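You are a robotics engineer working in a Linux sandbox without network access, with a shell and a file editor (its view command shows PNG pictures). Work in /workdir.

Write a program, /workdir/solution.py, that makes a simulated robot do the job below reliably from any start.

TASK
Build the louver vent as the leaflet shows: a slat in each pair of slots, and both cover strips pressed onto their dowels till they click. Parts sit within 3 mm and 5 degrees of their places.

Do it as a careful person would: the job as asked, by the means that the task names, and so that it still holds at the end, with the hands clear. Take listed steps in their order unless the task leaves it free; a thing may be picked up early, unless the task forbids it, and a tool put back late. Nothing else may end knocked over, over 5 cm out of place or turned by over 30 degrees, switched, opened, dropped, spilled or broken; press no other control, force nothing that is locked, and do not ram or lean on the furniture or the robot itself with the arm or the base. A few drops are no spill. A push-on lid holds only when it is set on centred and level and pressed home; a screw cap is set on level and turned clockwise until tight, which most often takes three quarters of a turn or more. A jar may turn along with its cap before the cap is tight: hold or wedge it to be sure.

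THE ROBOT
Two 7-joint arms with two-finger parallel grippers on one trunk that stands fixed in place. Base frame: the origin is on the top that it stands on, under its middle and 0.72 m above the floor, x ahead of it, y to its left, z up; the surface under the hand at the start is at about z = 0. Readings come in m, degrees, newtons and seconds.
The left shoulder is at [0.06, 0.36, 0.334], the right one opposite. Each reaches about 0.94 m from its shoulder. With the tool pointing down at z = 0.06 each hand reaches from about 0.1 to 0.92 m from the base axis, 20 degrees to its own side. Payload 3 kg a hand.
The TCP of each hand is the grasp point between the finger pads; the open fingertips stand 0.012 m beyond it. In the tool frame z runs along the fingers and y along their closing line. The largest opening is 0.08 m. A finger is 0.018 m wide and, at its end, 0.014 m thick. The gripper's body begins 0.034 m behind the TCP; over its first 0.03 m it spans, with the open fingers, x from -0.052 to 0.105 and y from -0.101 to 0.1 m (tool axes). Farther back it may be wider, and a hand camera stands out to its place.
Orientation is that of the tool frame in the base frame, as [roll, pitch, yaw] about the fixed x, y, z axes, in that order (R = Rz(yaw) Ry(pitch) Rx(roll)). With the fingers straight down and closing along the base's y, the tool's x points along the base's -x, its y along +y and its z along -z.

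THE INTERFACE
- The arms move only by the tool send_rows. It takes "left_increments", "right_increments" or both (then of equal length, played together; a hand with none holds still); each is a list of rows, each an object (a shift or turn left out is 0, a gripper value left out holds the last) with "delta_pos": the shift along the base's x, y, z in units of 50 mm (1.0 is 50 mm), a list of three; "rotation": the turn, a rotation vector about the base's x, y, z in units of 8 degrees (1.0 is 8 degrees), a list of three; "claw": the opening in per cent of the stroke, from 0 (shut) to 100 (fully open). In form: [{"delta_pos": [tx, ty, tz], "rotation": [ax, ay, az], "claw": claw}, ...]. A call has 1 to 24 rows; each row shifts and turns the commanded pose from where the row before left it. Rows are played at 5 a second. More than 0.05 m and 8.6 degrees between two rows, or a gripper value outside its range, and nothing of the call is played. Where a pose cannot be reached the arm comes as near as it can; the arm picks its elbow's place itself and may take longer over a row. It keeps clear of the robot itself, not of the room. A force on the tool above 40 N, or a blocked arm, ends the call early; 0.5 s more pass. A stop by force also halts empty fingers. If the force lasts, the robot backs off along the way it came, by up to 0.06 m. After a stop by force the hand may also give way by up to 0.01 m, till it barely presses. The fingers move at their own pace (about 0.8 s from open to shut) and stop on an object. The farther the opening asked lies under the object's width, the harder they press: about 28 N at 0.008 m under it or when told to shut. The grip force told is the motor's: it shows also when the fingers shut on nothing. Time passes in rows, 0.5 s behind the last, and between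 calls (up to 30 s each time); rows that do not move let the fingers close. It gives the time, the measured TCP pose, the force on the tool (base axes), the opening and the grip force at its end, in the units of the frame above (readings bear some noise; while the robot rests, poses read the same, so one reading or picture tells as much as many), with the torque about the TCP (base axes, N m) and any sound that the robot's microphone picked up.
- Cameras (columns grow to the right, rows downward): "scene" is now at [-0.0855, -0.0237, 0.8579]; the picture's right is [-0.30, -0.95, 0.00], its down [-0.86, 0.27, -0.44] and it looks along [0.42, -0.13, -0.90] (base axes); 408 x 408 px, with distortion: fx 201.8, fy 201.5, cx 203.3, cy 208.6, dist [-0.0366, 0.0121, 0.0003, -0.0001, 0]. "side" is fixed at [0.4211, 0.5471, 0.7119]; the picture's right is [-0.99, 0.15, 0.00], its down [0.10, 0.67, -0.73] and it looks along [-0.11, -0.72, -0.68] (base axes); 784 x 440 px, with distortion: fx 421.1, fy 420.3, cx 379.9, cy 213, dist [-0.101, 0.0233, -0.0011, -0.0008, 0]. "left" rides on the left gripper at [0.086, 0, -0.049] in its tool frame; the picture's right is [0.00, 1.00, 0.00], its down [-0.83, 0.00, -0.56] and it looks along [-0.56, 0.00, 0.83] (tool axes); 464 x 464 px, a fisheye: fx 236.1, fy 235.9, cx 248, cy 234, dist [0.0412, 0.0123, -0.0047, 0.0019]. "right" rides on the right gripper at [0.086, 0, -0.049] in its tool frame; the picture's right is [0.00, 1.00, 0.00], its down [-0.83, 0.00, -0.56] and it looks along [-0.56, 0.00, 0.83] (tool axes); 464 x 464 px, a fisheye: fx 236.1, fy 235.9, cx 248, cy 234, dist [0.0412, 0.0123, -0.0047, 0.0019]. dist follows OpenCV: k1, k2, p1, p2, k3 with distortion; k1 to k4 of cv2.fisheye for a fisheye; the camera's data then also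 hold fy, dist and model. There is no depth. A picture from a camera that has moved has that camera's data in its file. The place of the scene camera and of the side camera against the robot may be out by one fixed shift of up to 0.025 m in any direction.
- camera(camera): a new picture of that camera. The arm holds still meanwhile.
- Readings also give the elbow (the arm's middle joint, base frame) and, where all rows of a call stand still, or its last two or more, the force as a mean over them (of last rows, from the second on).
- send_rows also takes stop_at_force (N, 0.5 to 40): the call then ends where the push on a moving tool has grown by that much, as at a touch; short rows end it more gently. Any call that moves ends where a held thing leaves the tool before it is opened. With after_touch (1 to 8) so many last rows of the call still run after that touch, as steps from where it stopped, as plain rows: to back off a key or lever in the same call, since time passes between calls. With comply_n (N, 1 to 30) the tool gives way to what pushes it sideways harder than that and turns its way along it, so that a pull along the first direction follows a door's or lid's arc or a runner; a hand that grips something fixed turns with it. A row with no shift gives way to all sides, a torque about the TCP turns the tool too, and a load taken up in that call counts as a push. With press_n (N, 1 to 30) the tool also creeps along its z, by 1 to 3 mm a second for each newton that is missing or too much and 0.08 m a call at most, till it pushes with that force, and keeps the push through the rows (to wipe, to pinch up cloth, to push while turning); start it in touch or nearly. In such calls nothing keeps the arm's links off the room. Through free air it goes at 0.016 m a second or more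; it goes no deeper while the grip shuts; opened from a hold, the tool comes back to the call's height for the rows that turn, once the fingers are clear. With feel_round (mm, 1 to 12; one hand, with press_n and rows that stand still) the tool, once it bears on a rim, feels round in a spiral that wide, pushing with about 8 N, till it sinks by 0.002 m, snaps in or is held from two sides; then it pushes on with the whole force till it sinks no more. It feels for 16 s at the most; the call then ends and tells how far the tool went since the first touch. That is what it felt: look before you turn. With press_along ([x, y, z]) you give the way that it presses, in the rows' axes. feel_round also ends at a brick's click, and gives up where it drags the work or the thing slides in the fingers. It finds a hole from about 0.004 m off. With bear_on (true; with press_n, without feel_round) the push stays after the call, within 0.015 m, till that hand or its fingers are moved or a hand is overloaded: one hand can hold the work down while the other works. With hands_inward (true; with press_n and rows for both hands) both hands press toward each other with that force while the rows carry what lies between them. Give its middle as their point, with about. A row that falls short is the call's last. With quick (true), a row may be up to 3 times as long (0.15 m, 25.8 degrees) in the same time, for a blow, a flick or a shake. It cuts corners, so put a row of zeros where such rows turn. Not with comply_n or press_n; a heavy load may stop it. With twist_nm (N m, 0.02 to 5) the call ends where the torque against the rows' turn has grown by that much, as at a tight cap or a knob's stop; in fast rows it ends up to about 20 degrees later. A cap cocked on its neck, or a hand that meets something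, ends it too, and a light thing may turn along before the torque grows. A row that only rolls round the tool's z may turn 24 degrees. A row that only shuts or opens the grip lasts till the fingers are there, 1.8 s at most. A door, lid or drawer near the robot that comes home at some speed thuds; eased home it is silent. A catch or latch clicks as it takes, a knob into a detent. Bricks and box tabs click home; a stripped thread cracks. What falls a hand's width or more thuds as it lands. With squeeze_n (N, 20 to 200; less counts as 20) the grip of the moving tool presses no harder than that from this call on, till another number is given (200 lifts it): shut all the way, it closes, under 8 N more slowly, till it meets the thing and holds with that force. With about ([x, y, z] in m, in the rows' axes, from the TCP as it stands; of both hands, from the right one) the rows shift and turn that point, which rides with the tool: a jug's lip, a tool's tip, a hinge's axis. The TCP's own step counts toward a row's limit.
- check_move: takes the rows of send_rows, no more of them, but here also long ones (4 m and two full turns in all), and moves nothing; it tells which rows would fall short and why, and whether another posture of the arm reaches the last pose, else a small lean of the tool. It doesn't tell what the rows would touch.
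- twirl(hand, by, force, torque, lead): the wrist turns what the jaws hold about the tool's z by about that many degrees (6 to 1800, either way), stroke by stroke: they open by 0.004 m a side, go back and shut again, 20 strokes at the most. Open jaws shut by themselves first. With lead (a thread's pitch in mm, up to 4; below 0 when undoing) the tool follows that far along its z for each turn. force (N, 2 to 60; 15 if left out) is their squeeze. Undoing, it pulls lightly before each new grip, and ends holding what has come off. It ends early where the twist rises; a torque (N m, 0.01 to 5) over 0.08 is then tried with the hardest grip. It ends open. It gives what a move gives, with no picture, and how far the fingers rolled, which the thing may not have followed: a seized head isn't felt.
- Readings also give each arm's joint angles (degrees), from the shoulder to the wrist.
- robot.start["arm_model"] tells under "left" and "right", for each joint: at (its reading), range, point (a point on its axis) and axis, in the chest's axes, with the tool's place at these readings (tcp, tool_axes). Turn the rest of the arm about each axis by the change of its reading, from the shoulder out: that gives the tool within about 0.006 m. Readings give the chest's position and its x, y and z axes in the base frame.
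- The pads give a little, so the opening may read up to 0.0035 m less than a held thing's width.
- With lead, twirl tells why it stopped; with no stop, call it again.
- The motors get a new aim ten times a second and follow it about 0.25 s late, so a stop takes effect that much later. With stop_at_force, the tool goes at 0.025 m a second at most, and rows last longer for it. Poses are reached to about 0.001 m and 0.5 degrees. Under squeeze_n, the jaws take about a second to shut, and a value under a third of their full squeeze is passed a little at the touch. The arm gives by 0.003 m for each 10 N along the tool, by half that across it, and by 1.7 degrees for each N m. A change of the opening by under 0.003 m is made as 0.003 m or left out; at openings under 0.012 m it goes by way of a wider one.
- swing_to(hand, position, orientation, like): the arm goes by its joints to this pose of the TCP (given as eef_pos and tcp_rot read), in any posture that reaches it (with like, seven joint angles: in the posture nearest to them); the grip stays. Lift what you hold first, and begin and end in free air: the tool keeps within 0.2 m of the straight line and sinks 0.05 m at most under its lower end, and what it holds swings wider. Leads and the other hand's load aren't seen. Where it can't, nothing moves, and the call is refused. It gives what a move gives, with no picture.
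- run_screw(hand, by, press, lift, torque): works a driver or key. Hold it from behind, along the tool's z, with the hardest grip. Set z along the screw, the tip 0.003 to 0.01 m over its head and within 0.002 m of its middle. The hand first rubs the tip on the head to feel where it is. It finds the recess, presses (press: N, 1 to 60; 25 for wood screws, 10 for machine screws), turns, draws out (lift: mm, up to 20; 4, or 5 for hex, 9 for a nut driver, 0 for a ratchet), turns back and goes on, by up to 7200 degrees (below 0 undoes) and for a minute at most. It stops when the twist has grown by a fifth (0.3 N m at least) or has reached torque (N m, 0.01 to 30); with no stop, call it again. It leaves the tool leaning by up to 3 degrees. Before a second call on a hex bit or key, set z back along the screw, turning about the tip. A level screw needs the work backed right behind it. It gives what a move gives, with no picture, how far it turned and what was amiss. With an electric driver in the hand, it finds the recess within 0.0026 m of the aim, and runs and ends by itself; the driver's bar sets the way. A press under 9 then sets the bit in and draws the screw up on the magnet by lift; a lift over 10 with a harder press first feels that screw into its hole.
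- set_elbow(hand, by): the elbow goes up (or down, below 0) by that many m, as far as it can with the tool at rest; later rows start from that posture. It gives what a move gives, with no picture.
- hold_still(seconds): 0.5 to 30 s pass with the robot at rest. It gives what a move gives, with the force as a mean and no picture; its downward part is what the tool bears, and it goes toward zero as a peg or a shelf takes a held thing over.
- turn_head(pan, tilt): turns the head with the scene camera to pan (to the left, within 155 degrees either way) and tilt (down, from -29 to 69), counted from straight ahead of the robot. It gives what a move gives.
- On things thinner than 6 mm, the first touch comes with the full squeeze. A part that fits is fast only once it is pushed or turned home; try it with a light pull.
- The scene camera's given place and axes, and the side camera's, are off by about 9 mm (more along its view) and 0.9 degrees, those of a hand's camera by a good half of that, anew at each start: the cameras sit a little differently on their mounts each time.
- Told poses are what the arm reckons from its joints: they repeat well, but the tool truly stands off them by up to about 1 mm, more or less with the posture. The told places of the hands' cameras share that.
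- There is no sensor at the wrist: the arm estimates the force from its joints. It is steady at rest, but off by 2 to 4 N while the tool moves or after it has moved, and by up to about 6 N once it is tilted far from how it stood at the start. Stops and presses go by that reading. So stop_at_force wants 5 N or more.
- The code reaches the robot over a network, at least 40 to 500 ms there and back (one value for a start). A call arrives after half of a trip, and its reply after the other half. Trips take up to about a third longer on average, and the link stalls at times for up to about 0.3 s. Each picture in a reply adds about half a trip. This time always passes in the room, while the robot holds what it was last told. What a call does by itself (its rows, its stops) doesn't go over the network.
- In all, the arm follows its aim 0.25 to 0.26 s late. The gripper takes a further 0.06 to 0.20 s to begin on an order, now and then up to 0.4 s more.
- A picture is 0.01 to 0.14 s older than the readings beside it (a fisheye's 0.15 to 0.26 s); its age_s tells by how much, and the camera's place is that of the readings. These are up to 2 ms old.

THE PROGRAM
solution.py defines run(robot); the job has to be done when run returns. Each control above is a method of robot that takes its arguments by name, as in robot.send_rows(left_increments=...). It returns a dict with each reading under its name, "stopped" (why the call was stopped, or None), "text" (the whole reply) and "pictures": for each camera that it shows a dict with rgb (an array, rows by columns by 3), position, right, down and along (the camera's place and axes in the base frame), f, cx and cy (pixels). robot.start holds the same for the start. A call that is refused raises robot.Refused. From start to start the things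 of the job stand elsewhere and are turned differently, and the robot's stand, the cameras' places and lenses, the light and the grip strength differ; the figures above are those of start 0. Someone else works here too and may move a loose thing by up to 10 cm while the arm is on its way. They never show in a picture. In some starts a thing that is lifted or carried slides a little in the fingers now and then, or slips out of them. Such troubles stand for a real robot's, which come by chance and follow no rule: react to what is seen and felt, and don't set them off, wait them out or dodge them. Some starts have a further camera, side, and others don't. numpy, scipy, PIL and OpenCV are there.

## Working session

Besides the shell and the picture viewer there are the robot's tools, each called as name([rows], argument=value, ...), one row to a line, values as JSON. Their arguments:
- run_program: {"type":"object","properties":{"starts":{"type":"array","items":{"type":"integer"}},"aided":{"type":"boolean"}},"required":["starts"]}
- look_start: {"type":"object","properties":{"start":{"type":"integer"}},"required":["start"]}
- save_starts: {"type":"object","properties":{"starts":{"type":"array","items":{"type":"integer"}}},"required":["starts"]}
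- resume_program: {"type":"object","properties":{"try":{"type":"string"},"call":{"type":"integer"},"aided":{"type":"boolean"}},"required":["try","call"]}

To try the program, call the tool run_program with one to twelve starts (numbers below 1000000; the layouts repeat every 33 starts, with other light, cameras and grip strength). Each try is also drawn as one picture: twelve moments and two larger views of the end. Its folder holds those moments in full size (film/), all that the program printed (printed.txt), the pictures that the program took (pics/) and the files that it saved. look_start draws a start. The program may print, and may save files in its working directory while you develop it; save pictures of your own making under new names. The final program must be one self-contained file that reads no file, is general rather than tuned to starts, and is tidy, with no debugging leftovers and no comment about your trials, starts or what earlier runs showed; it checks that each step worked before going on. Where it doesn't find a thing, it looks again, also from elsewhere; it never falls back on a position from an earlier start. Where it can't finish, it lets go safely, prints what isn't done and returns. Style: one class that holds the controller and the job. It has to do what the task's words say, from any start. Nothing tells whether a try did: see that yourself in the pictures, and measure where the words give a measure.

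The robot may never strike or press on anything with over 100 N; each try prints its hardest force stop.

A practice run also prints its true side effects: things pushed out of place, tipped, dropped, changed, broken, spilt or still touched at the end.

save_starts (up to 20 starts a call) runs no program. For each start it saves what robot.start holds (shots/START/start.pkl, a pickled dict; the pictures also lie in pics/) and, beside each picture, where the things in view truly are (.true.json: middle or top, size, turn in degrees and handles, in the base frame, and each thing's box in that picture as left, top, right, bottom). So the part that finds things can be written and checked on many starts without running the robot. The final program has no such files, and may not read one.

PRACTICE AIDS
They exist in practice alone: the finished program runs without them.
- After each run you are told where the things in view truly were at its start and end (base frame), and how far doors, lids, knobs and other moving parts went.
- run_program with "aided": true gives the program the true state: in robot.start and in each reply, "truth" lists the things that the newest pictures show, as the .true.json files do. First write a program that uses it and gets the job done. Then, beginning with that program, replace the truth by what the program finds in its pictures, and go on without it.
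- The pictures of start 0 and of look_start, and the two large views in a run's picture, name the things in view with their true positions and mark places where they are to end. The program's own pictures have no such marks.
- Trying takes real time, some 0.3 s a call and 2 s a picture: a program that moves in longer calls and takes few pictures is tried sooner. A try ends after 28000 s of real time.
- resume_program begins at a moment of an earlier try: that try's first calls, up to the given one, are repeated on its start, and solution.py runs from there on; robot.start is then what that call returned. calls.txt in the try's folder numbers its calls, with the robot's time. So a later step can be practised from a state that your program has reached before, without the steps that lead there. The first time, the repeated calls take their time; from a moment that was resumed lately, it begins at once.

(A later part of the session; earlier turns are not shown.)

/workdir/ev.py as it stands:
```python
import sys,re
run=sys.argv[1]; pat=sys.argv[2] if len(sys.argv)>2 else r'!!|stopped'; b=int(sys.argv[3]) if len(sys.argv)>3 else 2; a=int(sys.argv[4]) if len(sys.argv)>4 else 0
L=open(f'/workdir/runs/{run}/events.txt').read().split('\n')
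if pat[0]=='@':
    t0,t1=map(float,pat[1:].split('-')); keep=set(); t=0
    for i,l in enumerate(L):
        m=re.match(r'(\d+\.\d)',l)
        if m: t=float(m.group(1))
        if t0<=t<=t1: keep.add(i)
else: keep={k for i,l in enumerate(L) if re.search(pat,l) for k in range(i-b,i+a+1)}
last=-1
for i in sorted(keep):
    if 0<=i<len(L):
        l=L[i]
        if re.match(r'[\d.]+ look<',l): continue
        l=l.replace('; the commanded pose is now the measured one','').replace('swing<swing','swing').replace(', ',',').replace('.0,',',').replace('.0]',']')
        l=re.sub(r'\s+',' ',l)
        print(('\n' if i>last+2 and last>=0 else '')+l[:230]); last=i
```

run_program(starts=[124,125,126,127,128,129,130,131,132,147,148,160])

```text
start 124: the program ran to its end; ended at 702 s after 491 calls; force stops 0; side effects: none; picture: runs/050_start124/film.png
truly, at the start (base frame, m): louver slat middle [0.379, 0.345, 0.031], turned -130.0 degrees; louver slat middle [0.354, 0.315, 0.031], turned -130.0 degrees; louver slat middle [0.328, 0.284, 0.031], turned -130.0 degrees; louver slat middle [0.302, 0.253, 0.031], turned -130.0 degrees; louver slat middle [0.337, -0.275, 0.031], turned -96.0 degrees; louver slat middle [0.333, -0.315, 0.031], turned -96.0 degrees; louver slat middle [0.328, -0.355, 0.031], turned -96.0 degrees; louver slat middle [0.324, -0.394, 0.031], turned -96.0 degrees; louver slat middle [0.32, -0.434, 0.031], turned -96.0 degrees; cover strip middle [0.158, 0.116, 0.006], turned 71.0 degrees; cover strip middle [0.259, -0.009, 0.006], turned -89.0 degrees; louver frame middle [0.445, -0.03, 0.023], turned -90.0 degrees; slat stand middle [0.328, -0.355, 0.012], turned -6.0 degrees; leaflet middle [0.716, -0.06, 0.133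], turned -88.0 degrees; slat stand middle [0.341, 0.299, 0.012], turned -40.0 degrees; folding rule middle [0.73, -0.5, 0.017], turned -80.0 degrees
truly, at the end (base frame, m): louver slat middle [0.445, 0.054, 0.02], turned 90.0 degrees; louver slat middle [0.445, 0.026, 0.02], turned 90.0 degrees; louver slat middle [0.444, -0.002, 0.02], turned 90.0 degrees; louver slat middle [0.444, -0.03, 0.02], turned 90.0 degrees; louver slat middle [0.445, -0.142, 0.02], turned -90.0 degrees; louver slat middle [0.444, -0.114, 0.02], turned -90.0 degrees; louver slat middle [0.444, -0.086, 0.02], turned -90.0 degrees; louver slat middle [0.445, -0.058, 0.02], turned -90.0 degrees; louver slat middle [0.445, 0.082, 0.02], turned -90.0 degrees; cover strip middle [0.361, -0.03, 0.042], turned 90.0 degrees; cover strip middle [0.527, -0.03, 0.042], turned -90.0 degrees
empty [] covers 2 forced 0 195s insert_slat x; 445s insert_slat x

start 125: the program ran to its end; ended at 648 s after 381 calls; force stops 0; side effects: none; picture: runs/050_start125/film.png
truly, at the start (base frame, m): louver slat middle [0.431, 0.385, 0.031], turned -84.0 degrees; louver slat middle [0.435, 0.345, 0.031], turned -84.0 degrees; louver slat middle [0.439, 0.305, 0.031], turned -84.0 degrees; louver slat middle [0.443, 0.266, 0.031], turned -84.0 degrees; louver slat middle [0.35, -0.293, 0.031], turned -113.0 degrees; louver slat middle [0.335, -0.329, 0.031], turned -113.0 degrees; louver slat middle [0.319, -0.366, 0.031], turned -113.0 degrees; louver slat middle [0.303, -0.403, 0.031], turned -113.0 degrees; louver slat middle [0.288, -0.44, 0.031], turned -113.0 degrees; cover strip middle [0.163, -0.038, 0.006], turned -96.0 degrees; cover strip middle [0.271,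 -0.064, 0.006], turned -95.0 degrees; leaflet middle [0.692, -0.122, 0.133], turned -95.0 degrees; slat stand middle [0.319, -0.366, 0.012], turned -23.0 degrees; louver frame middle [0.445, -0.03, 0.023], turned -90.0 degrees; slat stand middle [0.437, 0.325, 0.012], turned 6.0 degrees; folding rule middle [0.73, -0.5, 0.017], turned -80.0 degrees
truly, at the end (base frame, m): louver slat middle [0.446, 0.027, 0.02], turned -90.0 degrees; louver slat middle [0.445, -0.001, 0.02], turned -90.0 degrees; louver slat middle [0.446, -0.029, 0.02], turned -90.0 degrees; louver slat middle [0.445, -0.057, 0.02], turned -90.0 degrees; louver slat middle [0.446, -0.141, 0.02], turned -90.0 degrees; louver slat middle [0.445, -0.113, 0.02], turned -90.0 degrees; louver slat middle [0.445, -0.085, 0.02], turned -90.0 degrees; louver slat middle [0.445, 0.055, 0.02], turned -90.0 degrees; louver slat middle [0.445, 0.083, 0.02], turned -90.0 degrees; cover strip middle [0.363, -0.029, 0.042], turned -90.0 degrees; cover strip middle [0.529, -0.029, 0.042], turned -90.0 degrees
empty [] covers 2 forced 0

start 126: the program ran to its end; ended at 613 s after 377 calls; force stops 0; side effects: none; picture: runs/050_start126/film.png
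truly, at the start (base frame, m): louver slat middle [0.285, 0.356, 0.031], turned -73.0 degrees; louver slat middle [0.296, 0.318, 0.031], turned -73.0 degrees; louver slat middle [0.308, 0.28, 0.031], turned -73.0 degrees; louver slat middle [0.319, 0.241, 0.031], turned -73.0 degrees; louver slat middle [0.46, -0.346, 0.031], turned -121.0 degrees; louver slat middle [0.44, -0.38, 0.031], turned -121.0 degrees; louver slat middle [0.419, -0.415, 0.031], turned -121.0 degrees; louver slat middle [0.398, -0.449, 0.031], turned -121.0 degrees; louver slat middle [0.377, -0.483, 0.031], turned -121.0 degrees; cover strip middle [0.179, -0.058, 0.006], turned -79.0 degrees; cover strip middle [0.263, -0.074, 0.006], turned -94.0 degrees; leaflet middle [0.713, 0.059, 0.133], turned -87.0 degrees; slat stand middle [0.419, -0.415, 0.012], turned -31.0 degrees; louver frame middle [0.445, -0.03, 0.023], turned -90.0 degrees; folding rule middle [0.73, -0.5, 0.017], turned -80.0 degrees
truly, at the end (base frame, m): louver slat middle [0.445, 0.026, 0.02], turned -90.0 degrees; louver slat middle [0.445, -0.03, 0.02], turned -90.0 degrees; louver slat middle [0.446, -0.058, 0.02], turned -90.0 degrees; louver slat middle [0.445, -0.086, 0.02], turned -90.0 degrees; louver slat middle [0.446, -0.142, 0.02], turned -90.0 degrees; louver slat middle [0.445, -0.114, 0.02], turned -90.0 degrees; louver slat middle [0.445, -0.002, 0.02], turned -90.0 degrees; louver slat middle [0.445, 0.054, 0.02], turned -90.0 degrees; louver slat middle [0.445, 0.082, 0.02], turned -90.0 degrees; cover strip middle [0.362, -0.03, 0.042], turned -90.0 degrees; cover strip middle [0.528, -0.03, 0.042], turned -90.0 degrees
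empty [] covers 2 forced 0

start 127: the program ran to its end; ended at 485 s after 371 calls; force stops 0; side effects: none; picture: runs/050_start127/film.png
truly, at the start (base frame, m): louver slat middle [0.099, 0.158, 0.031], turned -46.0 degrees; louver slat middle [0.127, 0.129, 0.031], turned -46.0 degrees; louver slat middle [0.155, 0.1, 0.031], turned -46.0 degrees; louver slat middle [0.182, 0.071, 0.031], turned -46.0 degrees; louver slat middle [0.571, -0.313, 0.031], turned -18.0 degrees; louver slat middle [0.609, -0.326, 0.031], turned -18.0 degrees; louver slat middle [0.647, -0.338, 0.031], turned -18.0 degrees; louver slat middle [0.685, -0.35, 0.031], turned -18.0 degrees; louver slat middle [0.723, -0.363, 0.031], turned -18.0 degrees; cover strip middle [0.123, -0.194, 0.006], turned 166.0 degrees; cover strip middle [0.314, -0.194, 0.006], turned -47.0 degrees; leaflet middle [0.618, 0.09, 0.133], turned -44.0 degrees; louver frame middle [0.407, -0.06, 0.023], turned -45.0 degrees; slat stand middle [0.647, -0.338, 0.012], turned 72.0 degrees; folding rule middle [0.94, -0.191, 0.017], turned -35.0 degrees
truly, at the end (base frame, m): louver slat middle [0.327, 0.019, 0.02], turned -45.0 degrees; louver slat middle [0.367, -0.021, 0.02], turned -45.0 degrees; louver slat middle [0.406, -0.06, 0.02], turned -45.0 degrees; louver slat middle [0.426, -0.08, 0.02], turned -45.0 degrees; louver slat middle [0.485, -0.139, 0.02], turned -45.0 degrees; louver slat middle [0.466, -0.12, 0.02], turned -45.0 degrees; louver slat middle [0.446, -0.1, 0.02], turned -45.0 degrees; louver slat middle [0.387, -0.04, 0.02], turned -45.0 degrees; louver slat middle [0.347, -0.001, 0.02], turned -45.0 degrees; cover strip middle [0.348, -0.119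, 0.042], turned 135.0 degrees; cover strip middle [0.465, -0.001, 0.042], turned -45.0 degrees
empty [] covers 2 forced 0

start 128: the program ran to its end; ended at 527 s after 376 calls; force stops 0; side effects: none; picture: runs/050_start128/film.png
truly, at the start (base frame, m): louver slat middle [0.496, 0.448, 0.031], turned -114.0 degrees; louver slat middle [0.48, 0.411, 0.031], turned -114.0 degrees; louver slat middle [0.463, 0.375, 0.031], turned -114.0 degrees; louver slat middle [0.447, 0.338, 0.031], turned -114.0 degrees; louver slat middle [0.346, -0.218, 0.031], turned -113.0 degrees; louver slat middle [0.331, -0.255, 0.031], turned -113.0 degrees; louver slat middle [0.315, -0.292, 0.031], turned -113.0 degrees; louver slat middle [0.3, -0.329, 0.031], turned -113.0 degrees; louver slat middle [0.284, -0.365, 0.031], turned -113.0 degrees; cover strip middle [0.147, 0.039, 0.006], turned -84.0 degrees; cover strip middle [0.257, 0.182, 0.006], turned 87.0 degrees; slat stand middle [0.471, 0.393, 0.012], turned -24.0 degrees; leaflet middle [0.704, 0.143, 0.133], turned -87.0 degrees; louver frame middle [0.445, 0.07, 0.023], turned -90.0 degrees; folding rule middle [0.73, -0.4, 0.017], turned -80.0 degrees; spring clamp middle [0.751, 0.536, 0.012], turned -98.0 degrees
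truly, at the end (base frame, m): louver slat middle [0.446, 0.071, 0.02], turned -90.0 degrees; louver slat middle [0.445, 0.099, 0.02], turned -90.0 degrees; louver slat middle [0.446, 0.127, 0.02], turned -90.0 degrees; louver slat middle [0.445, 0.155, 0.02], turned -90.0 degrees; louver slat middle [0.446, -0.041, 0.02], turned -90.0 degrees; louver slat middle [0.446, -0.013, 0.02], turned -90.0 degrees; louver slat middle [0.445, 0.015, 0.02], turned -90.0 degrees; louver slat middle [0.445, 0.043, 0.02], turned -90.0 degrees; louver slat middle [0.445, 0.183, 0.02], turned -90.0 degrees; cover strip middle [0.363, 0.07, 0.042], turned -90.0 degrees; cover strip middle [0.529, 0.071, 0.042], turned 90.0 degrees
empty [] covers 2 forced 0

start 129: the program ran to its end; ended at 518 s after 373 calls; force stops 0; side effects: none; picture: runs/050_start129/film.png
truly, at the start (base frame, m): louver slat middle [0.449, 0.374, 0.031], turned -73.0 degrees; louver slat middle [0.461, 0.336, 0.031], turned -73.0 degrees; louver slat middle [0.472, 0.298, 0.031], turned -73.0 degrees; louver slat middle [0.483, 0.259, 0.031], turned -73.0 degrees; louver slat middle [0.514, -0.312, 0.031], turned -55.0 degrees; louver slat middle [0.537, -0.345, 0.031], turned -55.0 degrees; louver slat middle [0.56, -0.377, 0.031], turned -55.0 degrees; louver slat middle [0.584, -0.41, 0.031], turned -55.0 degrees; louver slat middle [0.607, -0.443, 0.031], turned -55.0 degrees; cover strip middle [0.119, -0.099, 0.006], turned -99.0 degrees; cover strip middle [0.242, -0.021, 0.006], turned 94.0 degrees; leaflet middle [0.686, 0.035, 0.133], turned -89.0 degrees; slat stand middle [0.56, -0.377, 0.012], turned 35.0 degrees; slat stand middle [0.466, 0.317, 0.012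], turned 17.0 degrees; spring clamp middle [0.751, 0.436, 0.012], turned -98.0 degrees; louver frame middle [0.445, -0.03, 0.023], turned -90.0 degrees
truly, at the end (base frame, m): louver slat middle [0.445, 0.083, 0.02], turned -90.0 degrees; louver slat middle [0.445, 0.055, 0.02], turned -90.0 degrees; louver slat middle [0.446, -0.029, 0.02], turned -90.0 degrees; louver slat middle [0.445, -0.057, 0.02], turned -90.0 degrees; louver slat middle [0.445, -0.141, 0.02], turned -90.0 degrees; louver slat middle [0.445, -0.113, 0.02], turned -90.0 degrees; louver slat middle [0.446, -0.085, 0.02], turned -90.0 degrees; louver slat middle [0.445, -0.001, 0.02], turned -90.0 degrees; louver slat middle [0.446, 0.027, 0.02], turned -90.0 degrees; cover strip middle [0.363, -0.029, 0.042], turned 90.0 degrees; cover strip middle [0.529, -0.029, 0.042], turned 90.0 degrees
empty [] covers 2 forced 0

start 130: the program ran to its end; ended at 578 s after 374 calls; force stops 0; side effects: none; picture: runs/050_start130/film.png
truly, at the start (base frame, m): louver slat middle [0.319, 0.467, 0.031], turned -89.0 degrees; louver slat middle [0.32, 0.427, 0.031], turned -89.0 degrees; louver slat middle [0.321, 0.387, 0.031], turned -89.0 degrees; louver slat middle [0.321, 0.347, 0.031], turned -89.0 degrees; louver slat middle [0.52, -0.227, 0.031], turned -94.0 degrees; louver slat middle [0.518, -0.267, 0.031], turned -94.0 degrees; louver slat middle [0.515, -0.307, 0.031], turned -94.0 degrees; louver slat middle [0.513, -0.347, 0.031], turned -94.0 degrees; louver slat middle [0.51, -0.387, 0.031], turned -94.0 degrees; cover strip middle [0.159, 0.149, 0.006], turned 95.0 degrees; cover strip middle [0.276, -0.042, 0.006], turned -93.0 degrees;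 leaflet middle [0.689, 0.125, 0.133], turned -89.0 degrees; louver frame middle [0.445, 0.07, 0.023], turned -90.0 degrees; slat stand middle [0.515, -0.307, 0.012], turned -4.0 degrees; slat stand middle [0.32, 0.407, 0.012], turned 1.0 degrees; folding rule middle [0.73, -0.4, 0.017], turned -80.0 degrees
truly, at the end (base frame, m): louver slat middle [0.445, 0.155, 0.02], turned -90.0 degrees; louver slat middle [0.445, 0.183, 0.02], turned -90.0 degrees; louver slat middle [0.445, 0.099, 0.02], turned -90.0 degrees; louver slat middle [0.445, 0.043, 0.02], turned -90.0 degrees; louver slat middle [0.445, -0.041, 0.02], turned -90.0 degrees; louver slat middle [0.445, -0.013, 0.02], turned -90.0 degrees; louver slat middle [0.445, 0.015, 0.02], turned -90.0 degrees; louver slat middle [0.445, 0.071, 0.02], turned -90.0 degrees; louver slat middle [0.445, 0.127, 0.02], turned -90.0 degrees; cover strip middle [0.528, 0.071, 0.042], turned 90.0 degrees; cover strip middle [0.362, 0.07, 0.042], turned -90.0 degrees
empty [] covers 2 forced 0

start 131: the program ran to its end; ended at 526 s after 382 calls; force stops 0; side effects: none; picture: runs/050_start131/film.png
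truly, at the start (base frame, m): louver slat middle [0.55, 0.392, 0.031], turned -126.0 degrees; louver slat middle [0.526, 0.36, 0.031], turned -126.0 degrees; louver slat middle [0.502, 0.328, 0.031], turned -126.0 degrees; louver slat middle [0.479, 0.296, 0.031], turned -126.0 degrees; louver slat middle [0.532, -0.288, 0.031], turned -96.0 degrees; louver slat middle [0.527, -0.328, 0.031], turned -96.0 degrees; louver slat middle [0.523, -0.368, 0.031], turned -96.0 degrees; louver slat middle [0.519, -0.407, 0.031], turned -96.0 degrees; louver slat middle [0.514, -0.447, 0.031], turned -96.0 degrees; cover strip middle [0.208, -0.223, 0.006], turned 92.0 degrees; cover strip middle [0.279, -0.097, 0.006], turned -89.0 degrees; slat stand middle [0.523, -0.368, 0.012], turned -6.0 degrees; leaflet middle [0.721, -0.005, 0.133], turned -90.0 degrees; louver frame middle [0.445, -0.03, 0.023], turned -90.0 degrees; folding rule middle [0.73, -0.5, 0.017], turned -80.0 degrees; slat stand middle [0.514, 0.344, 0.012], turned -36.0 degrees
truly, at the end (base frame, m): louver slat middle [0.445, 0.083, 0.02], turned -90.0 degrees; louver slat middle [0.445, 0.055, 0.02], turned -90.0 degrees; louver slat middle [0.445, -0.001, 0.02], turned -90.0 degrees; louver slat middle [0.446, 0.027, 0.02], turned -90.0 degrees; louver slat middle [0.445, -0.141, 0.02], turned -90.0 degrees; louver slat middle [0.445, -0.113, 0.02], turned -90.0 degrees; louver slat middle [0.446, -0.085, 0.02], turned -90.0 degrees; louver slat middle [0.445, -0.057, 0.02], turned -90.0 degrees; louver slat middle [0.445, -0.029, 0.02], turned -90.0 degrees; cover strip middle [0.528, -0.03, 0.042], turned 90.0 degrees; cover strip middle [0.362, -0.03, 0.042], turned -90.0 degrees
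empty [] covers 2 forced 0

start 132: the program ran to its end; ended at 607 s after 436 calls; force stops 0; side effects: none; picture: runs/050_start132/film.png
truly, at the start (base frame, m): louver slat middle [0.409, 0.246, 0.031], turned -88.0 degrees; louver slat middle [0.41, 0.206, 0.031], turned -88.0 degrees; louver slat middle [0.412, 0.166, 0.031], turned -88.0 degrees; louver slat middle [0.413, 0.126, 0.031], turned -88.0 degrees; louver slat middle [0.345, -0.39, 0.031], turned -124.0 degrees; louver slat middle [0.322, -0.423, 0.031], turned -124.0 degrees; louver slat middle [0.3, -0.456, 0.031], turned -124.0 degrees; louver slat middle [0.278, -0.489, 0.031], turned -124.0 degrees; louver slat middle [0.256, -0.523, 0.031], turned -124.0 degrees; cover strip middle [0.215, -0.083, 0.006], turned -92.0 degrees; cover strip middle [0.276, -0.134, 0.006], turned -89.0 degrees; leaflet middle [0.702, -0.117, 0.133], turned -93.0 degrees; slat stand middle [0.3, -0.456, 0.012], turned -34.0 degrees; louver frame middle [0.445, -0.13, 0.023], turned -90.0 degrees; slat stand middle [0.411, 0.186, 0.012], turned 2.0 degrees
truly, at the end (base frame, m): louver slat middle [0.444, -0.157, 0.02], turned -90.0 degrees; louver slat middle [0.445, -0.185, 0.02], turned -90.0 degrees; louver slat middle [0.444, -0.213, 0.02], turned -90.0 degrees; louver slat middle [0.444, -0.241, 0.02], turned -90.0 degrees; louver slat middle [0.445, -0.129, 0.02], turned -90.0 degrees; louver slat middle [0.445, -0.101, 0.02], turned -90.0 degrees; louver slat middle [0.444, -0.073, 0.02], turned -90.0 degrees; louver slat middle [0.445, -0.045, 0.02], turned -90.0 degrees; louver slat middle [0.445, -0.017, 0.02], turned -90.0 degrees; cover strip middle [0.527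, -0.129, 0.042], turned -90.0 degrees; cover strip middle [0.361, -0.129, 0.042], turned -90.0 degrees
empty [] covers 2 forced 0 394s insert_slat x; 494s locate_strip x

start 147: the program ran to its end; ended at 992 s after 631 calls; force stops 1, the hardest at 40 N; side effects: none; picture: runs/050_start147/film.png
truly, at the start (base frame, m): louver slat middle [0.33, 0.429, 0.031], turned -124.0 degrees; louver slat middle [0.308, 0.395, 0.031], turned -124.0 degrees; louver slat middle [0.286, 0.362, 0.031], turned -124.0 degrees; louver slat middle [0.264, 0.329, 0.031], turned -124.0 degrees; louver slat middle [0.419, -0.268, 0.031], turned -67.0 degrees; louver slat middle [0.435, -0.305, 0.031], turned -67.0 degrees; louver slat middle [0.451, -0.341, 0.031], turned -67.0 degrees; louver slat middle [0.466, -0.378, 0.031], turned -67.0 degrees; louver slat middle [0.482, -0.415, 0.031], turned -67.0 degrees; cover strip middle [0.126, 0.116, 0.006], turned 106.0 degrees; cover strip middle [0.221, 0.047, 0.006], turned -89.0 degrees; leaflet middle [0.635, 0.065, 0.133], turned -90.0 degrees; slat stand middle [0.451, -0.341, 0.012], turned 23.0 degrees; folding rule middle [0.68, -0.45, 0.017], turned -80.0 degrees; louver frame middle [0.395, 0.02, 0.023], turned -90.0 degrees
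truly, at the end (base frame, m): louver slat middle [0.396, 0.133, 0.02], turned -90.0 degrees; louver slat middle [0.396, 0.105, 0.02], turned -90.0 degrees; louver slat middle [0.395, 0.077, 0.02], turned -90.0 degrees; louver slat middle [0.396, 0.049, 0.02], turned -90.0 degrees; louver slat middle [0.396, -0.091, 0.02], turned -90.0 degrees; louver slat middle [0.395, -0.063, 0.02], turned -90.0 degrees; louver slat middle [0.395, 0.021, 0.02], turned -90.0 degrees; louver slat middle [0.396, -0.007, 0.02], turned -90.0 degrees; louver slat middle [0.396, -0.035, 0.02], turned -90.0 degrees; cover strip middle [0.107, 0.058, 0.006], turned 103.0 degrees; cover strip middle [0.479, 0.021, 0.042], turned -90.0 degrees
Not finished, a cover strip would not go on.
0 slats and 1 cover strips are not in place.
empty [] covers 1 forced 0 510s travel x; 543s take x; 580s swing failed right [0.072 0.137 0.125]; 582s swing failed right [0.072 0.137 0.125]; 582s travel x; 619s swing failed right [0.075 0.134 0.125]; 621s swing failed right [0.075 0.134 0.125]; 621s travel x

start 148: the program ran to its end; ended at 675 s after 435 calls; force stops 0; side effects: none; picture: runs/050_start148/film.png
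truly, at the start (base frame, m): louver slat middle [0.333, 0.328, 0.031], turned -90.0 degrees; louver slat middle [0.333, 0.288, 0.031], turned -90.0 degrees; louver slat middle [0.332, 0.248, 0.031], turned -90.0 degrees; louver slat middle [0.332, 0.208, 0.031], turned -90.0 degrees; louver slat middle [0.478, -0.369, 0.031], turned -64.0 degrees; louver slat middle [0.496, -0.405, 0.031], turned -64.0 degrees; louver slat middle [0.514, -0.441, 0.031], turned -64.0 degrees; louver slat middle [0.531, -0.477, 0.031], turned -64.0 degrees; louver slat middle [0.549, -0.513, 0.031], turned -64.0 degrees; cover strip middle [0.234, -0.216, 0.006], turned 81.0 degrees; cover strip middle [0.079, -0.085, 0.006], turned 87.0 degrees; leaflet middle [0.704, -0.074, 0.133], turned -93.0 degrees; slat stand middle [0.514, -0.441, 0.012], turned 26.0 degrees; louver frame middle [0.445, -0.08, 0.023], turned -90.0 degrees
truly, at the end (base frame, m): louver slat middle [0.446, -0.023, 0.02], turned -90.0 degrees; louver slat middle [0.446, -0.051, 0.02], turned -90.0 degrees; louver slat middle [0.445, -0.079, 0.02], turned -90.0 degrees; louver slat middle [0.446, -0.107, 0.02], turned -90.0 degrees; louver slat middle [0.445, -0.163, 0.02], turned -90.0 degrees; louver slat middle [0.446, -0.191, 0.02], turned -90.0 degrees; louver slat middle [0.445, -0.135, 0.02], turned -90.0 degrees; louver slat middle [0.445, 0.005, 0.02], turned -90.0 degrees; louver slat middle [0.446, 0.033, 0.02], turned -90.0 degrees; cover strip middle [0.529, -0.079, 0.042], turned 90.0 degrees; cover strip middle [0.363, -0.079, 0.042], turned -90.0 degrees
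empty [] covers 2 forced 0 308s insert_slat x

start 160: the program ran to its end; ended at 599 s after 370 calls; force stops 0; side effects: none; picture: runs/050_start160/film.png
truly, at the start (base frame, m): louver slat middle [0.099, 0.158, 0.031], turned -46.0 degrees; louver slat middle [0.127, 0.129, 0.031], turned -46.0 degrees; louver slat middle [0.155, 0.1, 0.031], turned -46.0 degrees; louver slat middle [0.182, 0.071, 0.031], turned -46.0 degrees; louver slat middle [0.571, -0.313, 0.031], turned -18.0 degrees; louver slat middle [0.609, -0.326, 0.031], turned -18.0 degrees; louver slat middle [0.647, -0.338, 0.031], turned -18.0 degrees; louver slat middle [0.685, -0.35, 0.031], turned -18.0 degrees; louver slat middle [0.723, -0.363, 0.031], turned -18.0 degrees; cover strip middle [0.123, -0.194, 0.006], turned 166.0 degrees; cover strip middle [0.314, -0.194, 0.006], turned -47.0 degrees; leaflet middle [0.618, 0.09, 0.133], turned -44.0 degrees; louver frame middle [0.407, -0.06, 0.023], turned -45.0 degrees; slat stand middle [0.647, -0.338, 0.012], turned 72.0 degrees
truly, at the end (base frame, m): louver slat middle [0.327, 0.02, 0.02], turned -45.0 degrees; louver slat middle [0.367, -0.02, 0.02], turned -45.0 degrees; louver slat middle [0.406, -0.059, 0.02], turned -45.0 degrees; louver slat middle [0.427, -0.079, 0.02], turned -45.0 degrees; louver slat middle [0.486, -0.138, 0.02], turned -45.0 degrees; louver slat middle [0.466, -0.119, 0.02], turned -45.0 degrees; louver slat middle [0.446, -0.099, 0.02], turned -45.0 degrees; louver slat middle [0.387, -0.039, 0.02], turned -45.0 degrees; louver slat middle [0.347, 0.0, 0.02], turned -45.0 degrees; cover strip middle [0.348, -0.118, 0.042], turned 135.0 degrees; cover strip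 middle [0.465, -0.001, 0.042], turned -45.0 degrees
empty [] covers 2 forced 0
```

```bash
cd /workdir && python3 ev.py 050_start147 @500-1000 | grep -v "look_round\|^ fit\|stray#" | cut -c1-260 | head -110
```

```text
500.3 move<lift_off<press_strip r [476.8,17.8,87] [179.8,0,-90] F=[-1.1,0.2,-0.6] o=0.0 q=[34,26,8,124,-6,31,-44] 
502.2 grip<fetch<fetch_or_drag r [476.8,18.1,87] [179.8,-0.1,-89.9] F=[-1,0.2,-0.4] o=0.0341 q=[34,26,8,124,-6,31,-44] 
504.0 move<withdraw<travel r [394.4,18.5,125.9] [-180,0,-90] F=[-0.8,-0.3,0.5] o=0.0341 q=[37,13,11,136,-5,30,-38] 
509.0 swing<travel<fetch r [112.4,163,125.4] [179.8,0.2,106.2] F=[-1,0,0] o=0.0341 q=[80,16,4,132,-3,32,-200] 
510.4 move<travel<fetch r [111.7,162.7,93.9] [179.8,0.3,106.1] F=[-0.6,-0.2,0] o=0.0341 q=[80,20,4,132,-4,28,-199] ["right hand out of reach,approached as far as the arm can: row 3 (row 3: the arm would meet the robot's body; shor
!! travel x
512.3 swing<park<survey l [340.5,360,500.1] [-179.8,-20.1,-179.9] F=[1.3,1.3,2] o=0.0121 q=[0,-35,0,125,0,110,0] 
513.7 move<withdraw<park r [111.9,162.2,125] [179.8,0.2,106.1] F=[-1.4,-0.3,-0.3] o=0.0341 q=[79,16,6,132,-3,32,-199] 
519.4 swing<park<survey r [339.7,-359.7,499.6] [-179.9,-19.8,180] F=[-1.9,0.2,0.8] o=0.0341 q=[0,-36,0,125,0,110,0] 
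520.4 look#42 survey left
521.8 look#43 survey right
524.3 grip<fetch<fetch_or_drag r [339.8,-359.5,499.9] [-179.9,-19.8,-179.9] F=[-1.7,-0.2,0.7] o=0.0341 q=[0,-36,0,125,0,110,0] 
526.2 swing<park<travel l [340.2,360.3,659.5] [-179.8,-19.9,-179.9] F=[0.6,0.4,0.9] o=0.0121 q=[0,-24,0,90,0,133,0] 
529.2 swing<travel<fetch r [226.1,83.5,124.7] [180,-20.1,-75.9] F=[-1.9,0.8,0.2] o=0.0341 q=[70,16,3,130,-14,53,-21] 
531.1 move<travel<fetch r [135.4,83.2,76.4] [180,-20.2,-75.9] F=[-1.6,0.6,-1.2] o=0.0341 q=[74,20,8,133,-14,47,-11] 
532.1 look#44 fetch right
533.5 move<take<fetch r [135.3,82.3,76.8] [-180,-20.1,-74.1] F=[-1.1,0.4,-0.7] o=0.0341 q=[74,20,8,133,-14,47,-12] 
536.0 move<take<fetch r [135.5,82.9,37.7] [-180,-20.1,-74.2] F=[-1.9,1,-0.7] o=0.0341 q=[77,25,5,132,-15,42,-11] 
537.3 move<settle<take r [135.5,82.7,37.3] [-180,-20.1,-74.2] F=[-2,1.3,-1.2] o=0.0341 q=[77,25,5,132,-15,42,-11] 
539.1 move<take<fetch r [135.6,82,16.4] [-180,-20.1,-74.1] F=[-1.9,1.5,-1.6] o=0.0341 q=[77,29,5,131,-16,40,-10] 
540.4 grip<take<fetch r [135.5,82,16.5] [180,-20.1,-74.2] F=[-2,1.5,-1.6] o=0.0 q=[77,28,5,131,-16,40,-10] 
541.8 grip<take<fetch r [135.5,82,16.5] [-180,-20.1,-74.1] F=[-1.9,1.4,-1.6] o=0.0341 q=[77,28,5,131,-16,40,-10] 
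543.0 move<take<fetch r [135.5,82.7,46.6] [180,-20,-74.2] F=[-1.3,0.9,0.5] o=0.0341 q=[76,24,6,132,-15,43,-11] 
!! take x
547.8 move<withdraw<travel r [236,82.3,124.4] [179.9,-20.1,-74.2] F=[-1,1.8,-0.9] o=0.08 q=[68,16,4,129,-15,53,-23] 
554.3 move<withdraw<travel r [216,117.1,220] [180,-19.9,-180] F=[-1.1,-0.1,0.3] o=0.08 q=[64,5,2,129,22,56,53] 
560.2 move<withdraw<travel r [239.5,172.1,159.8] [179.8,-19.9,-179.9] F=[-0.9,-0.1,0.5] o=0.08 q=[66,20,2,118,23,52,51] 
566.5 move<withdraw<travel r [194.8,117.2,159.5] [180,-19.9,180] F=[-0.7,-0.6,0] o=0.08 q=[65,11,5,132,25,47,51] 
578.1 grip<fetch<fetch_or_drag r [187,7.6,159.9] [179.9,-19.8,180] F=[-0.4,-0.2,-0.2] o=0.0344 q=[61,-4,5,152,27,44,44] 
579.6 move<withdraw<travel r [249.4,7.3,159.9] [180,-19.9,180] F=[-1.8,0.2,-0.5] o=0.0344 q=[56,0,1,146,23,47,40] 
!! swing failed right [0.072 0.137 0.125]
!! ['it found no way there; nothing moved']
582.2 swing<travel<fetch r [160.7,72.1,142] [-176.5,-10,141.6] F=[-1.7,0.1,-0.8] o=0.0344 q=[65,3,10,148,21,30,96] 
!! swing failed right [0.072 0.137 0.125]
!! ['it found no way there; nothing moved']
!! travel x
586.7 move<withdraw<travel r [239,72.4,142.5] [-176.5,-10.1,141.7] F=[-0.9,0.5,-0.2] o=0.08 q=[60,7,6,142,18,33,88] 
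593.2 move<withdraw<travel r [241.2,54.7,220] [-180,-20.2,180] F=[-0.7,-0.4,0.3] o=0.08 q=[54,-2,7,137,22,56,47] 
598.6 move<withdraw<travel r [194.4,137.5,160] [179.8,-20.2,-180] F=[-1.5,-1.2,0.7] o=0.08 q=[67,13,3,129,25,48,52] 
605.9 move<withdraw<travel r [230.1,54.9,159.6] [180,-20.2,-180] F=[-0.9,-0.2,1.2] o=0.08 q=[59,5,3,140,24,47,44] 
617.1 grip<fetch<fetch_or_drag r [154,-55.2,160.5] [179.9,-20.1,180] F=[-1.1,-1.1,0.1] o=0.0344 q=[60,-16,7,164,30,44,43] 
618.6 move<withdraw<travel r [240.7,-55.1,160.6] [-180,-20.3,180] F=[-2,-0.4,0.5] o=0.0344 q=[52,-8,1,156,23,47,36] 
!! swing failed right [0.075 0.134 0.125]
!! ['it found no way there; nothing moved']
621.4 swing<travel<fetch r [157,39.2,142.3] [-174.1,-5.6,141.8] F=[-1,0.6,0.2] o=0.0344 q=[59,-1,16,152,14,33,101] 
!! swing failed right [0.075 0.134 0.125]
!! ['it found no way there; nothing moved']
!! travel x
631.4 move<withdraw<travel r [241.9,52.3,219.8] [-180,-20.2,179.9] F=[-1.4,-0.5,2.2] o=0.08 q=[49,-2,12,138,22,56,47] 
637.0 move<withdraw<travel r [195.5,137.3,159.7] [179.8,-20.3,179.9] F=[-0.5,0.7,1.1] o=0.08 q=[68,13,2,128,25,48,52] 
644.1 move<withdraw<travel r [232.1,51.9,159.9] [-180,-20.3,179.9] F=[-1.5,0.4,0.4] o=0.08 q=[60,5,2,140,24,48,44] 
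!! drag
654.8 grip<drag<fetch_or_drag r [154.2,-58,159.5] [180,-20.1,179.9] F=[0,-0.1,-0.1] o=0.0 q=[61,-16,6,164,30,44,43] 
656.4 move<withdraw<travel r [240.4,-57.6,160] [180,-20.3,179.9] F=[-1.1,0.4,1] o=0.0 q=[53,-8,0,156,22,47,36] 
658.1 swing<travel<drag r [235.8,53,124.8] [179.9,-15.2,-165.6] F=[-1.5,-0.1,0.5] o=0.0 q=[65,10,-1,140,18,42,35] 
660.5 move<travel<drag r [94.5,53.2,44.2] [179.9,-15.2,-165.7] F=[-1.5,0.9,0.2] o=0.0 q=[72,18,11,147,28,23,42] 
662.5 move<drag<fetch_or_drag r [94.2,53.2,31.1] [179.9,-15.1,-165.7] F=[-1.7,0.6,0.7] o=0.0 q=[74,20,10,146,30,22,40] ["right hand out of reach,approached as far as the arm can: row 6 (row 6: the arm would meet the robot's body; 
665.6 bear<drag<fetch_or_drag r [137.6,63.2,14.9] [179.9,-15.2,-165.7] F=[-1,0.2,1.1] o=0.0 q=[71,25,7,142,28,23,36] 
666.5 move<lift_off<drag r [137.3,63,45] [179.9,-15.1,-165.7] F=[-1.2,-0.5,0.3] o=0.0 q=[72,19,6,144,26,26,39] 
671.6 move<withdraw<travel r [241.7,63.8,124.9] [179.9,-15.2,-165.7] F=[-2.2,0,-0.6] o=0.08 q=[64,11,0,138,17,42,36] 
677.1 move<withdraw<travel r [240,64,220.2] [180,-20.1,-179.7] F=[-2.3,-0.3,0.3] o=0.08 q=[61,0,0,136,21,56,48] 
682.3 move<withdraw<travel r [214.8,150.8,160.1] [179.9,-20,-179.8] F=[-1.6,-0.6,1.7] o=0.08 q=[68,16,1,124,24,50,51] 
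689.1 move<withdraw<travel r [232.8,63.9,159.5] [-180,-20.1,-179.7] F=[-0.5,-1.1,0.4] o=0.08 q=[62,6,1,138,24,48,44] 
700.2 grip<fetch<fetch_or_drag r [197.5,-45.9,160] [-180,-20,-179.8] F=[-1.3,-0.9,1.3] o=0.0335 q=[59,-11,2,159,25,45,40] 
701.6 move<withdraw<travel r [245.2,-46.5,160.1] [-180,-20.1,-179.8] F=[-1.5,0.1,1.1] o=0.0335 q=[55,-6,-1,154,22,47,37] 
!! swing failed right [0.068 0.151 0.125]
!! ['it found no way there; nothing moved']
704.1 swing<travel<fetch r [156,52.8,142.5] [-176.5,-9.7,141.8] F=[-0.5,0.2,0] o=0.0335 q=[63,0,12,152,21,29,95] 
!! swing failed right [0.068 0.151 0.125]
!! ['it found no way there; nothing moved']
!! travel x
708.8 move<withdraw<travel r [244.4,52.8,142.3] [-176.4,-9.9,141.5] F=[-0.1,-0.1,0] o=0.08 q=[57,5,7,145,18,33,87] 
715.2 move<withdraw<travel r [240.8,54.4,220.5] [-179.9,-20.2,179.9] F=[-1.5,0,0.6] o=0.08 q=[58,-2,2,137,21,56,47] 
720.9 move<withdraw<travel r [194.3,137.4,160.1] [-180,-20.1,179.9] F=[-0.7,-0.8,1.2] o=0.08 q=[67,13,3,128,25,48,52] 
728.0 move<withdraw<travel r [229.7,54.5,159.3] [-179.9,-20.2,179.9] F=[-2,0.1,0.5] o=0.08 q=[59,5,4,140,24,48,44] 
738.2 grip<fetch<fetch_or_drag r [153.6,-56.1,159.7] [-179.9,-20.1,179.8] F=[-1.4,1.1,0.6] o=0.0341 q=[60,-16,7,164,30,44,43] 
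739.8 move<withdraw<travel r [240.2,-55.9,159.8] [-179.9,-20.3,179.9] F=[-1.8,-0.5,-0.3] o=0.0341 q=[52,-8,1,156,23,47,36] 
!! swing failed right [0.076 0.119 0.125]
!! ['it found no way there; nothing moved']
742.3 swing<travel<fetch r [158.4,32.2,142.8] [-176.9,-10.5,141.4] F=[-0.4,-0.9,0.5] o=0.0341 q=[67,-3,8,155,24,28,92] 
!! swing failed right [0.076 0.119 0.125]
!! ['it found no way there; nothing moved']
!! travel x
752.4 move<withdraw<travel r [241.4,52.1,219.9] [179.8,-20.2,-179.9] F=[-1.8,0.6,0.9] o=0.0797 q=[57,-2,4,138,21,56,47] 
758.1 move<withdraw<travel r [195,138,160.2] [179.7,-20.1,-179.9] F=[-1.3,-0.1,1.8] o=0.0797 q=[67,13,3,128,25,48,52] 
765.1 move<withdraw<travel r [231.2,52.4,159.6] [179.8,-20.2,-179.9] F=[-1.2,-0.1,0] o=0.0797 q=[59,5,3,140,24,47,44] 
!! drag
775.9 grip<drag<fetch_or_drag r [153.4,-57.4,159.6] [179.8,-20,-179.9] F=[-0.9,-0.1,1] o=0.0 q=[60,-16,7,164,30,44,42] 
777.4 move<withdraw<travel r [239.9,-57.4,159.9] [179.8,-20.2,-179.9] F=[-1.6,0.5,0.5] o=0.0 q=[52,-8,1,156,23,47,36] 
782.2 swing<travel<drag r [236,53.8,124.9] [180,0,14.5] F=[-1.9,-0.6,-0.3] o=0.0 q=[63,6,4,147,-1,26,-127] 
785.6 move<travel<drag r [93.4,52.8,46.9] [179.9,0,14.5] F=[-1.6,-1.1,1.4] o=0.0 q=[45,21,32,149,-41,17,-79] 
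788.5 move<drag<fetch_or_drag r [94.1,53.4,24.1] [179.9,0,14.4] F=[-0.4,0.2,1.4] o=0.0 q=[50,25,26,147,-47,15,-74] ["stopped in row 10 (right hand): the force on the tool changed by as much as was asked; the commanded pose now lie
790.3 bear<drag<fetch_or_drag r [108,56.9,24.1] [180,0.1,14.4] F=[-1,0.2,1.1] o=0.0006 q=[48,26,26,146,-47,15,-77] ['stopped in row 6 (right hand): the force on the tool passed its limit at 40 N (the readings are from after the st
!! HIT bear<drag<fetch_or_drag
791.3 move<lift_off<drag r [107.7,57.1,54.4] [180,0.1,14.4] F=[-0.3,0.7,-0.2] o=0.0 q=[42,20,34,149,-39,18,-83] 
796.4 move<withdraw<travel r [243.9,56.5,124.3] [180,0.2,14.4] F=[-1.4,-0.5,-0.4] o=0.08 q=[16,11,48,146,-17,28,-116] 
805.4 move<withdraw<travel r [239.8,64.5,220] [-179.9,-20.1,-179.9] F=[-0.9,0.3,0.1] o=0.08 q=[40,0,22,136,21,56,48] 
810.9 move<withdraw<travel r [214.7,150.5,160.5] [179.7,-20,-179.8] F=[-1.1,-0.3,0.6] o=0.08 q=[68,16,0,124,25,50,51] 
817.5 move<withdraw<travel r [232.3,64.2,160.2] [179.9,-20.1,-179.7] F=[-1.9,-0.4,2.1] o=0.08 q=[62,6,1,138,24,48,44] 
!! drag
828.0 grip<drag<fetch_or_drag r [197.5,-46.2,159.8] [179.9,-20,-179.8] F=[-1.2,0,1.2] o=0.0 q=[59,-11,1,159,25,45,40] 
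829.4 move<withdraw<travel r [245.1,-45.7,159.7] [179.9,-20.1,-179.8] F=[-1.2,-0.2,1] o=0.0 q=[56,-6,-2,154,22,47,36] 
834.0 swing<travel<drag r [272.5,9.5,124.8] [179.8,0.1,-1.8] F=[-0.1,-1.3,-0.1] o=0.0 q=[56,3,4,151,-1,25,-118] 
835.4 move<travel<drag r [272,9,83.5] [179.7,0.1,-1.8] F=[-0.3,0.8,-0.1] o=0.0 q=[56,11,4,151,-2,19,-116] 
838.2 move<drag<fetch_or_drag r [272,9.4,53.5] [179.8,0,-1.8] F=[-0.2,-0.1,0.5] o=0.0 q=[56,16,3,150,-4,14,-115] 
841.4 bear<drag<fetch_or_drag r [227.8,10.3,31.5] [179.8,0,-1.8] F=[-1.1,0,0.5] o=0.0 q=[62,19,2,152,-6,9,-108] 
842.4 move<lift_off<drag r [227.9,10.3,61.5] [179.9,-0.1,-1.8] F=[-1.1,-0.1,0] o=0.0 q=[60,13,4,154,-5,13,-109] 
860.5 move<withdraw<travel r [250.1,10.4,160.1] [-179.9,-20.2,179.9] F=[-1.1,0.3,0.8] o=0.08 q=[54,1,3,145,23,48,40] 
870.9 grip<fetch<fetch_or_drag r [286.9,-99.5,159.9] [180,-20.1,179.9] F=[0.2,0.3,1.4] o=0.0344 q=[47,-8,-3,156,18,49,30] 
876.6 swing<travel<fetch r [156,118.4,124.6] [161.5,9.7,102.6] F=[-1.1,-0.8,0.2] o=0.0344 q=[79,13,3,136,-35,39,-172] 
```

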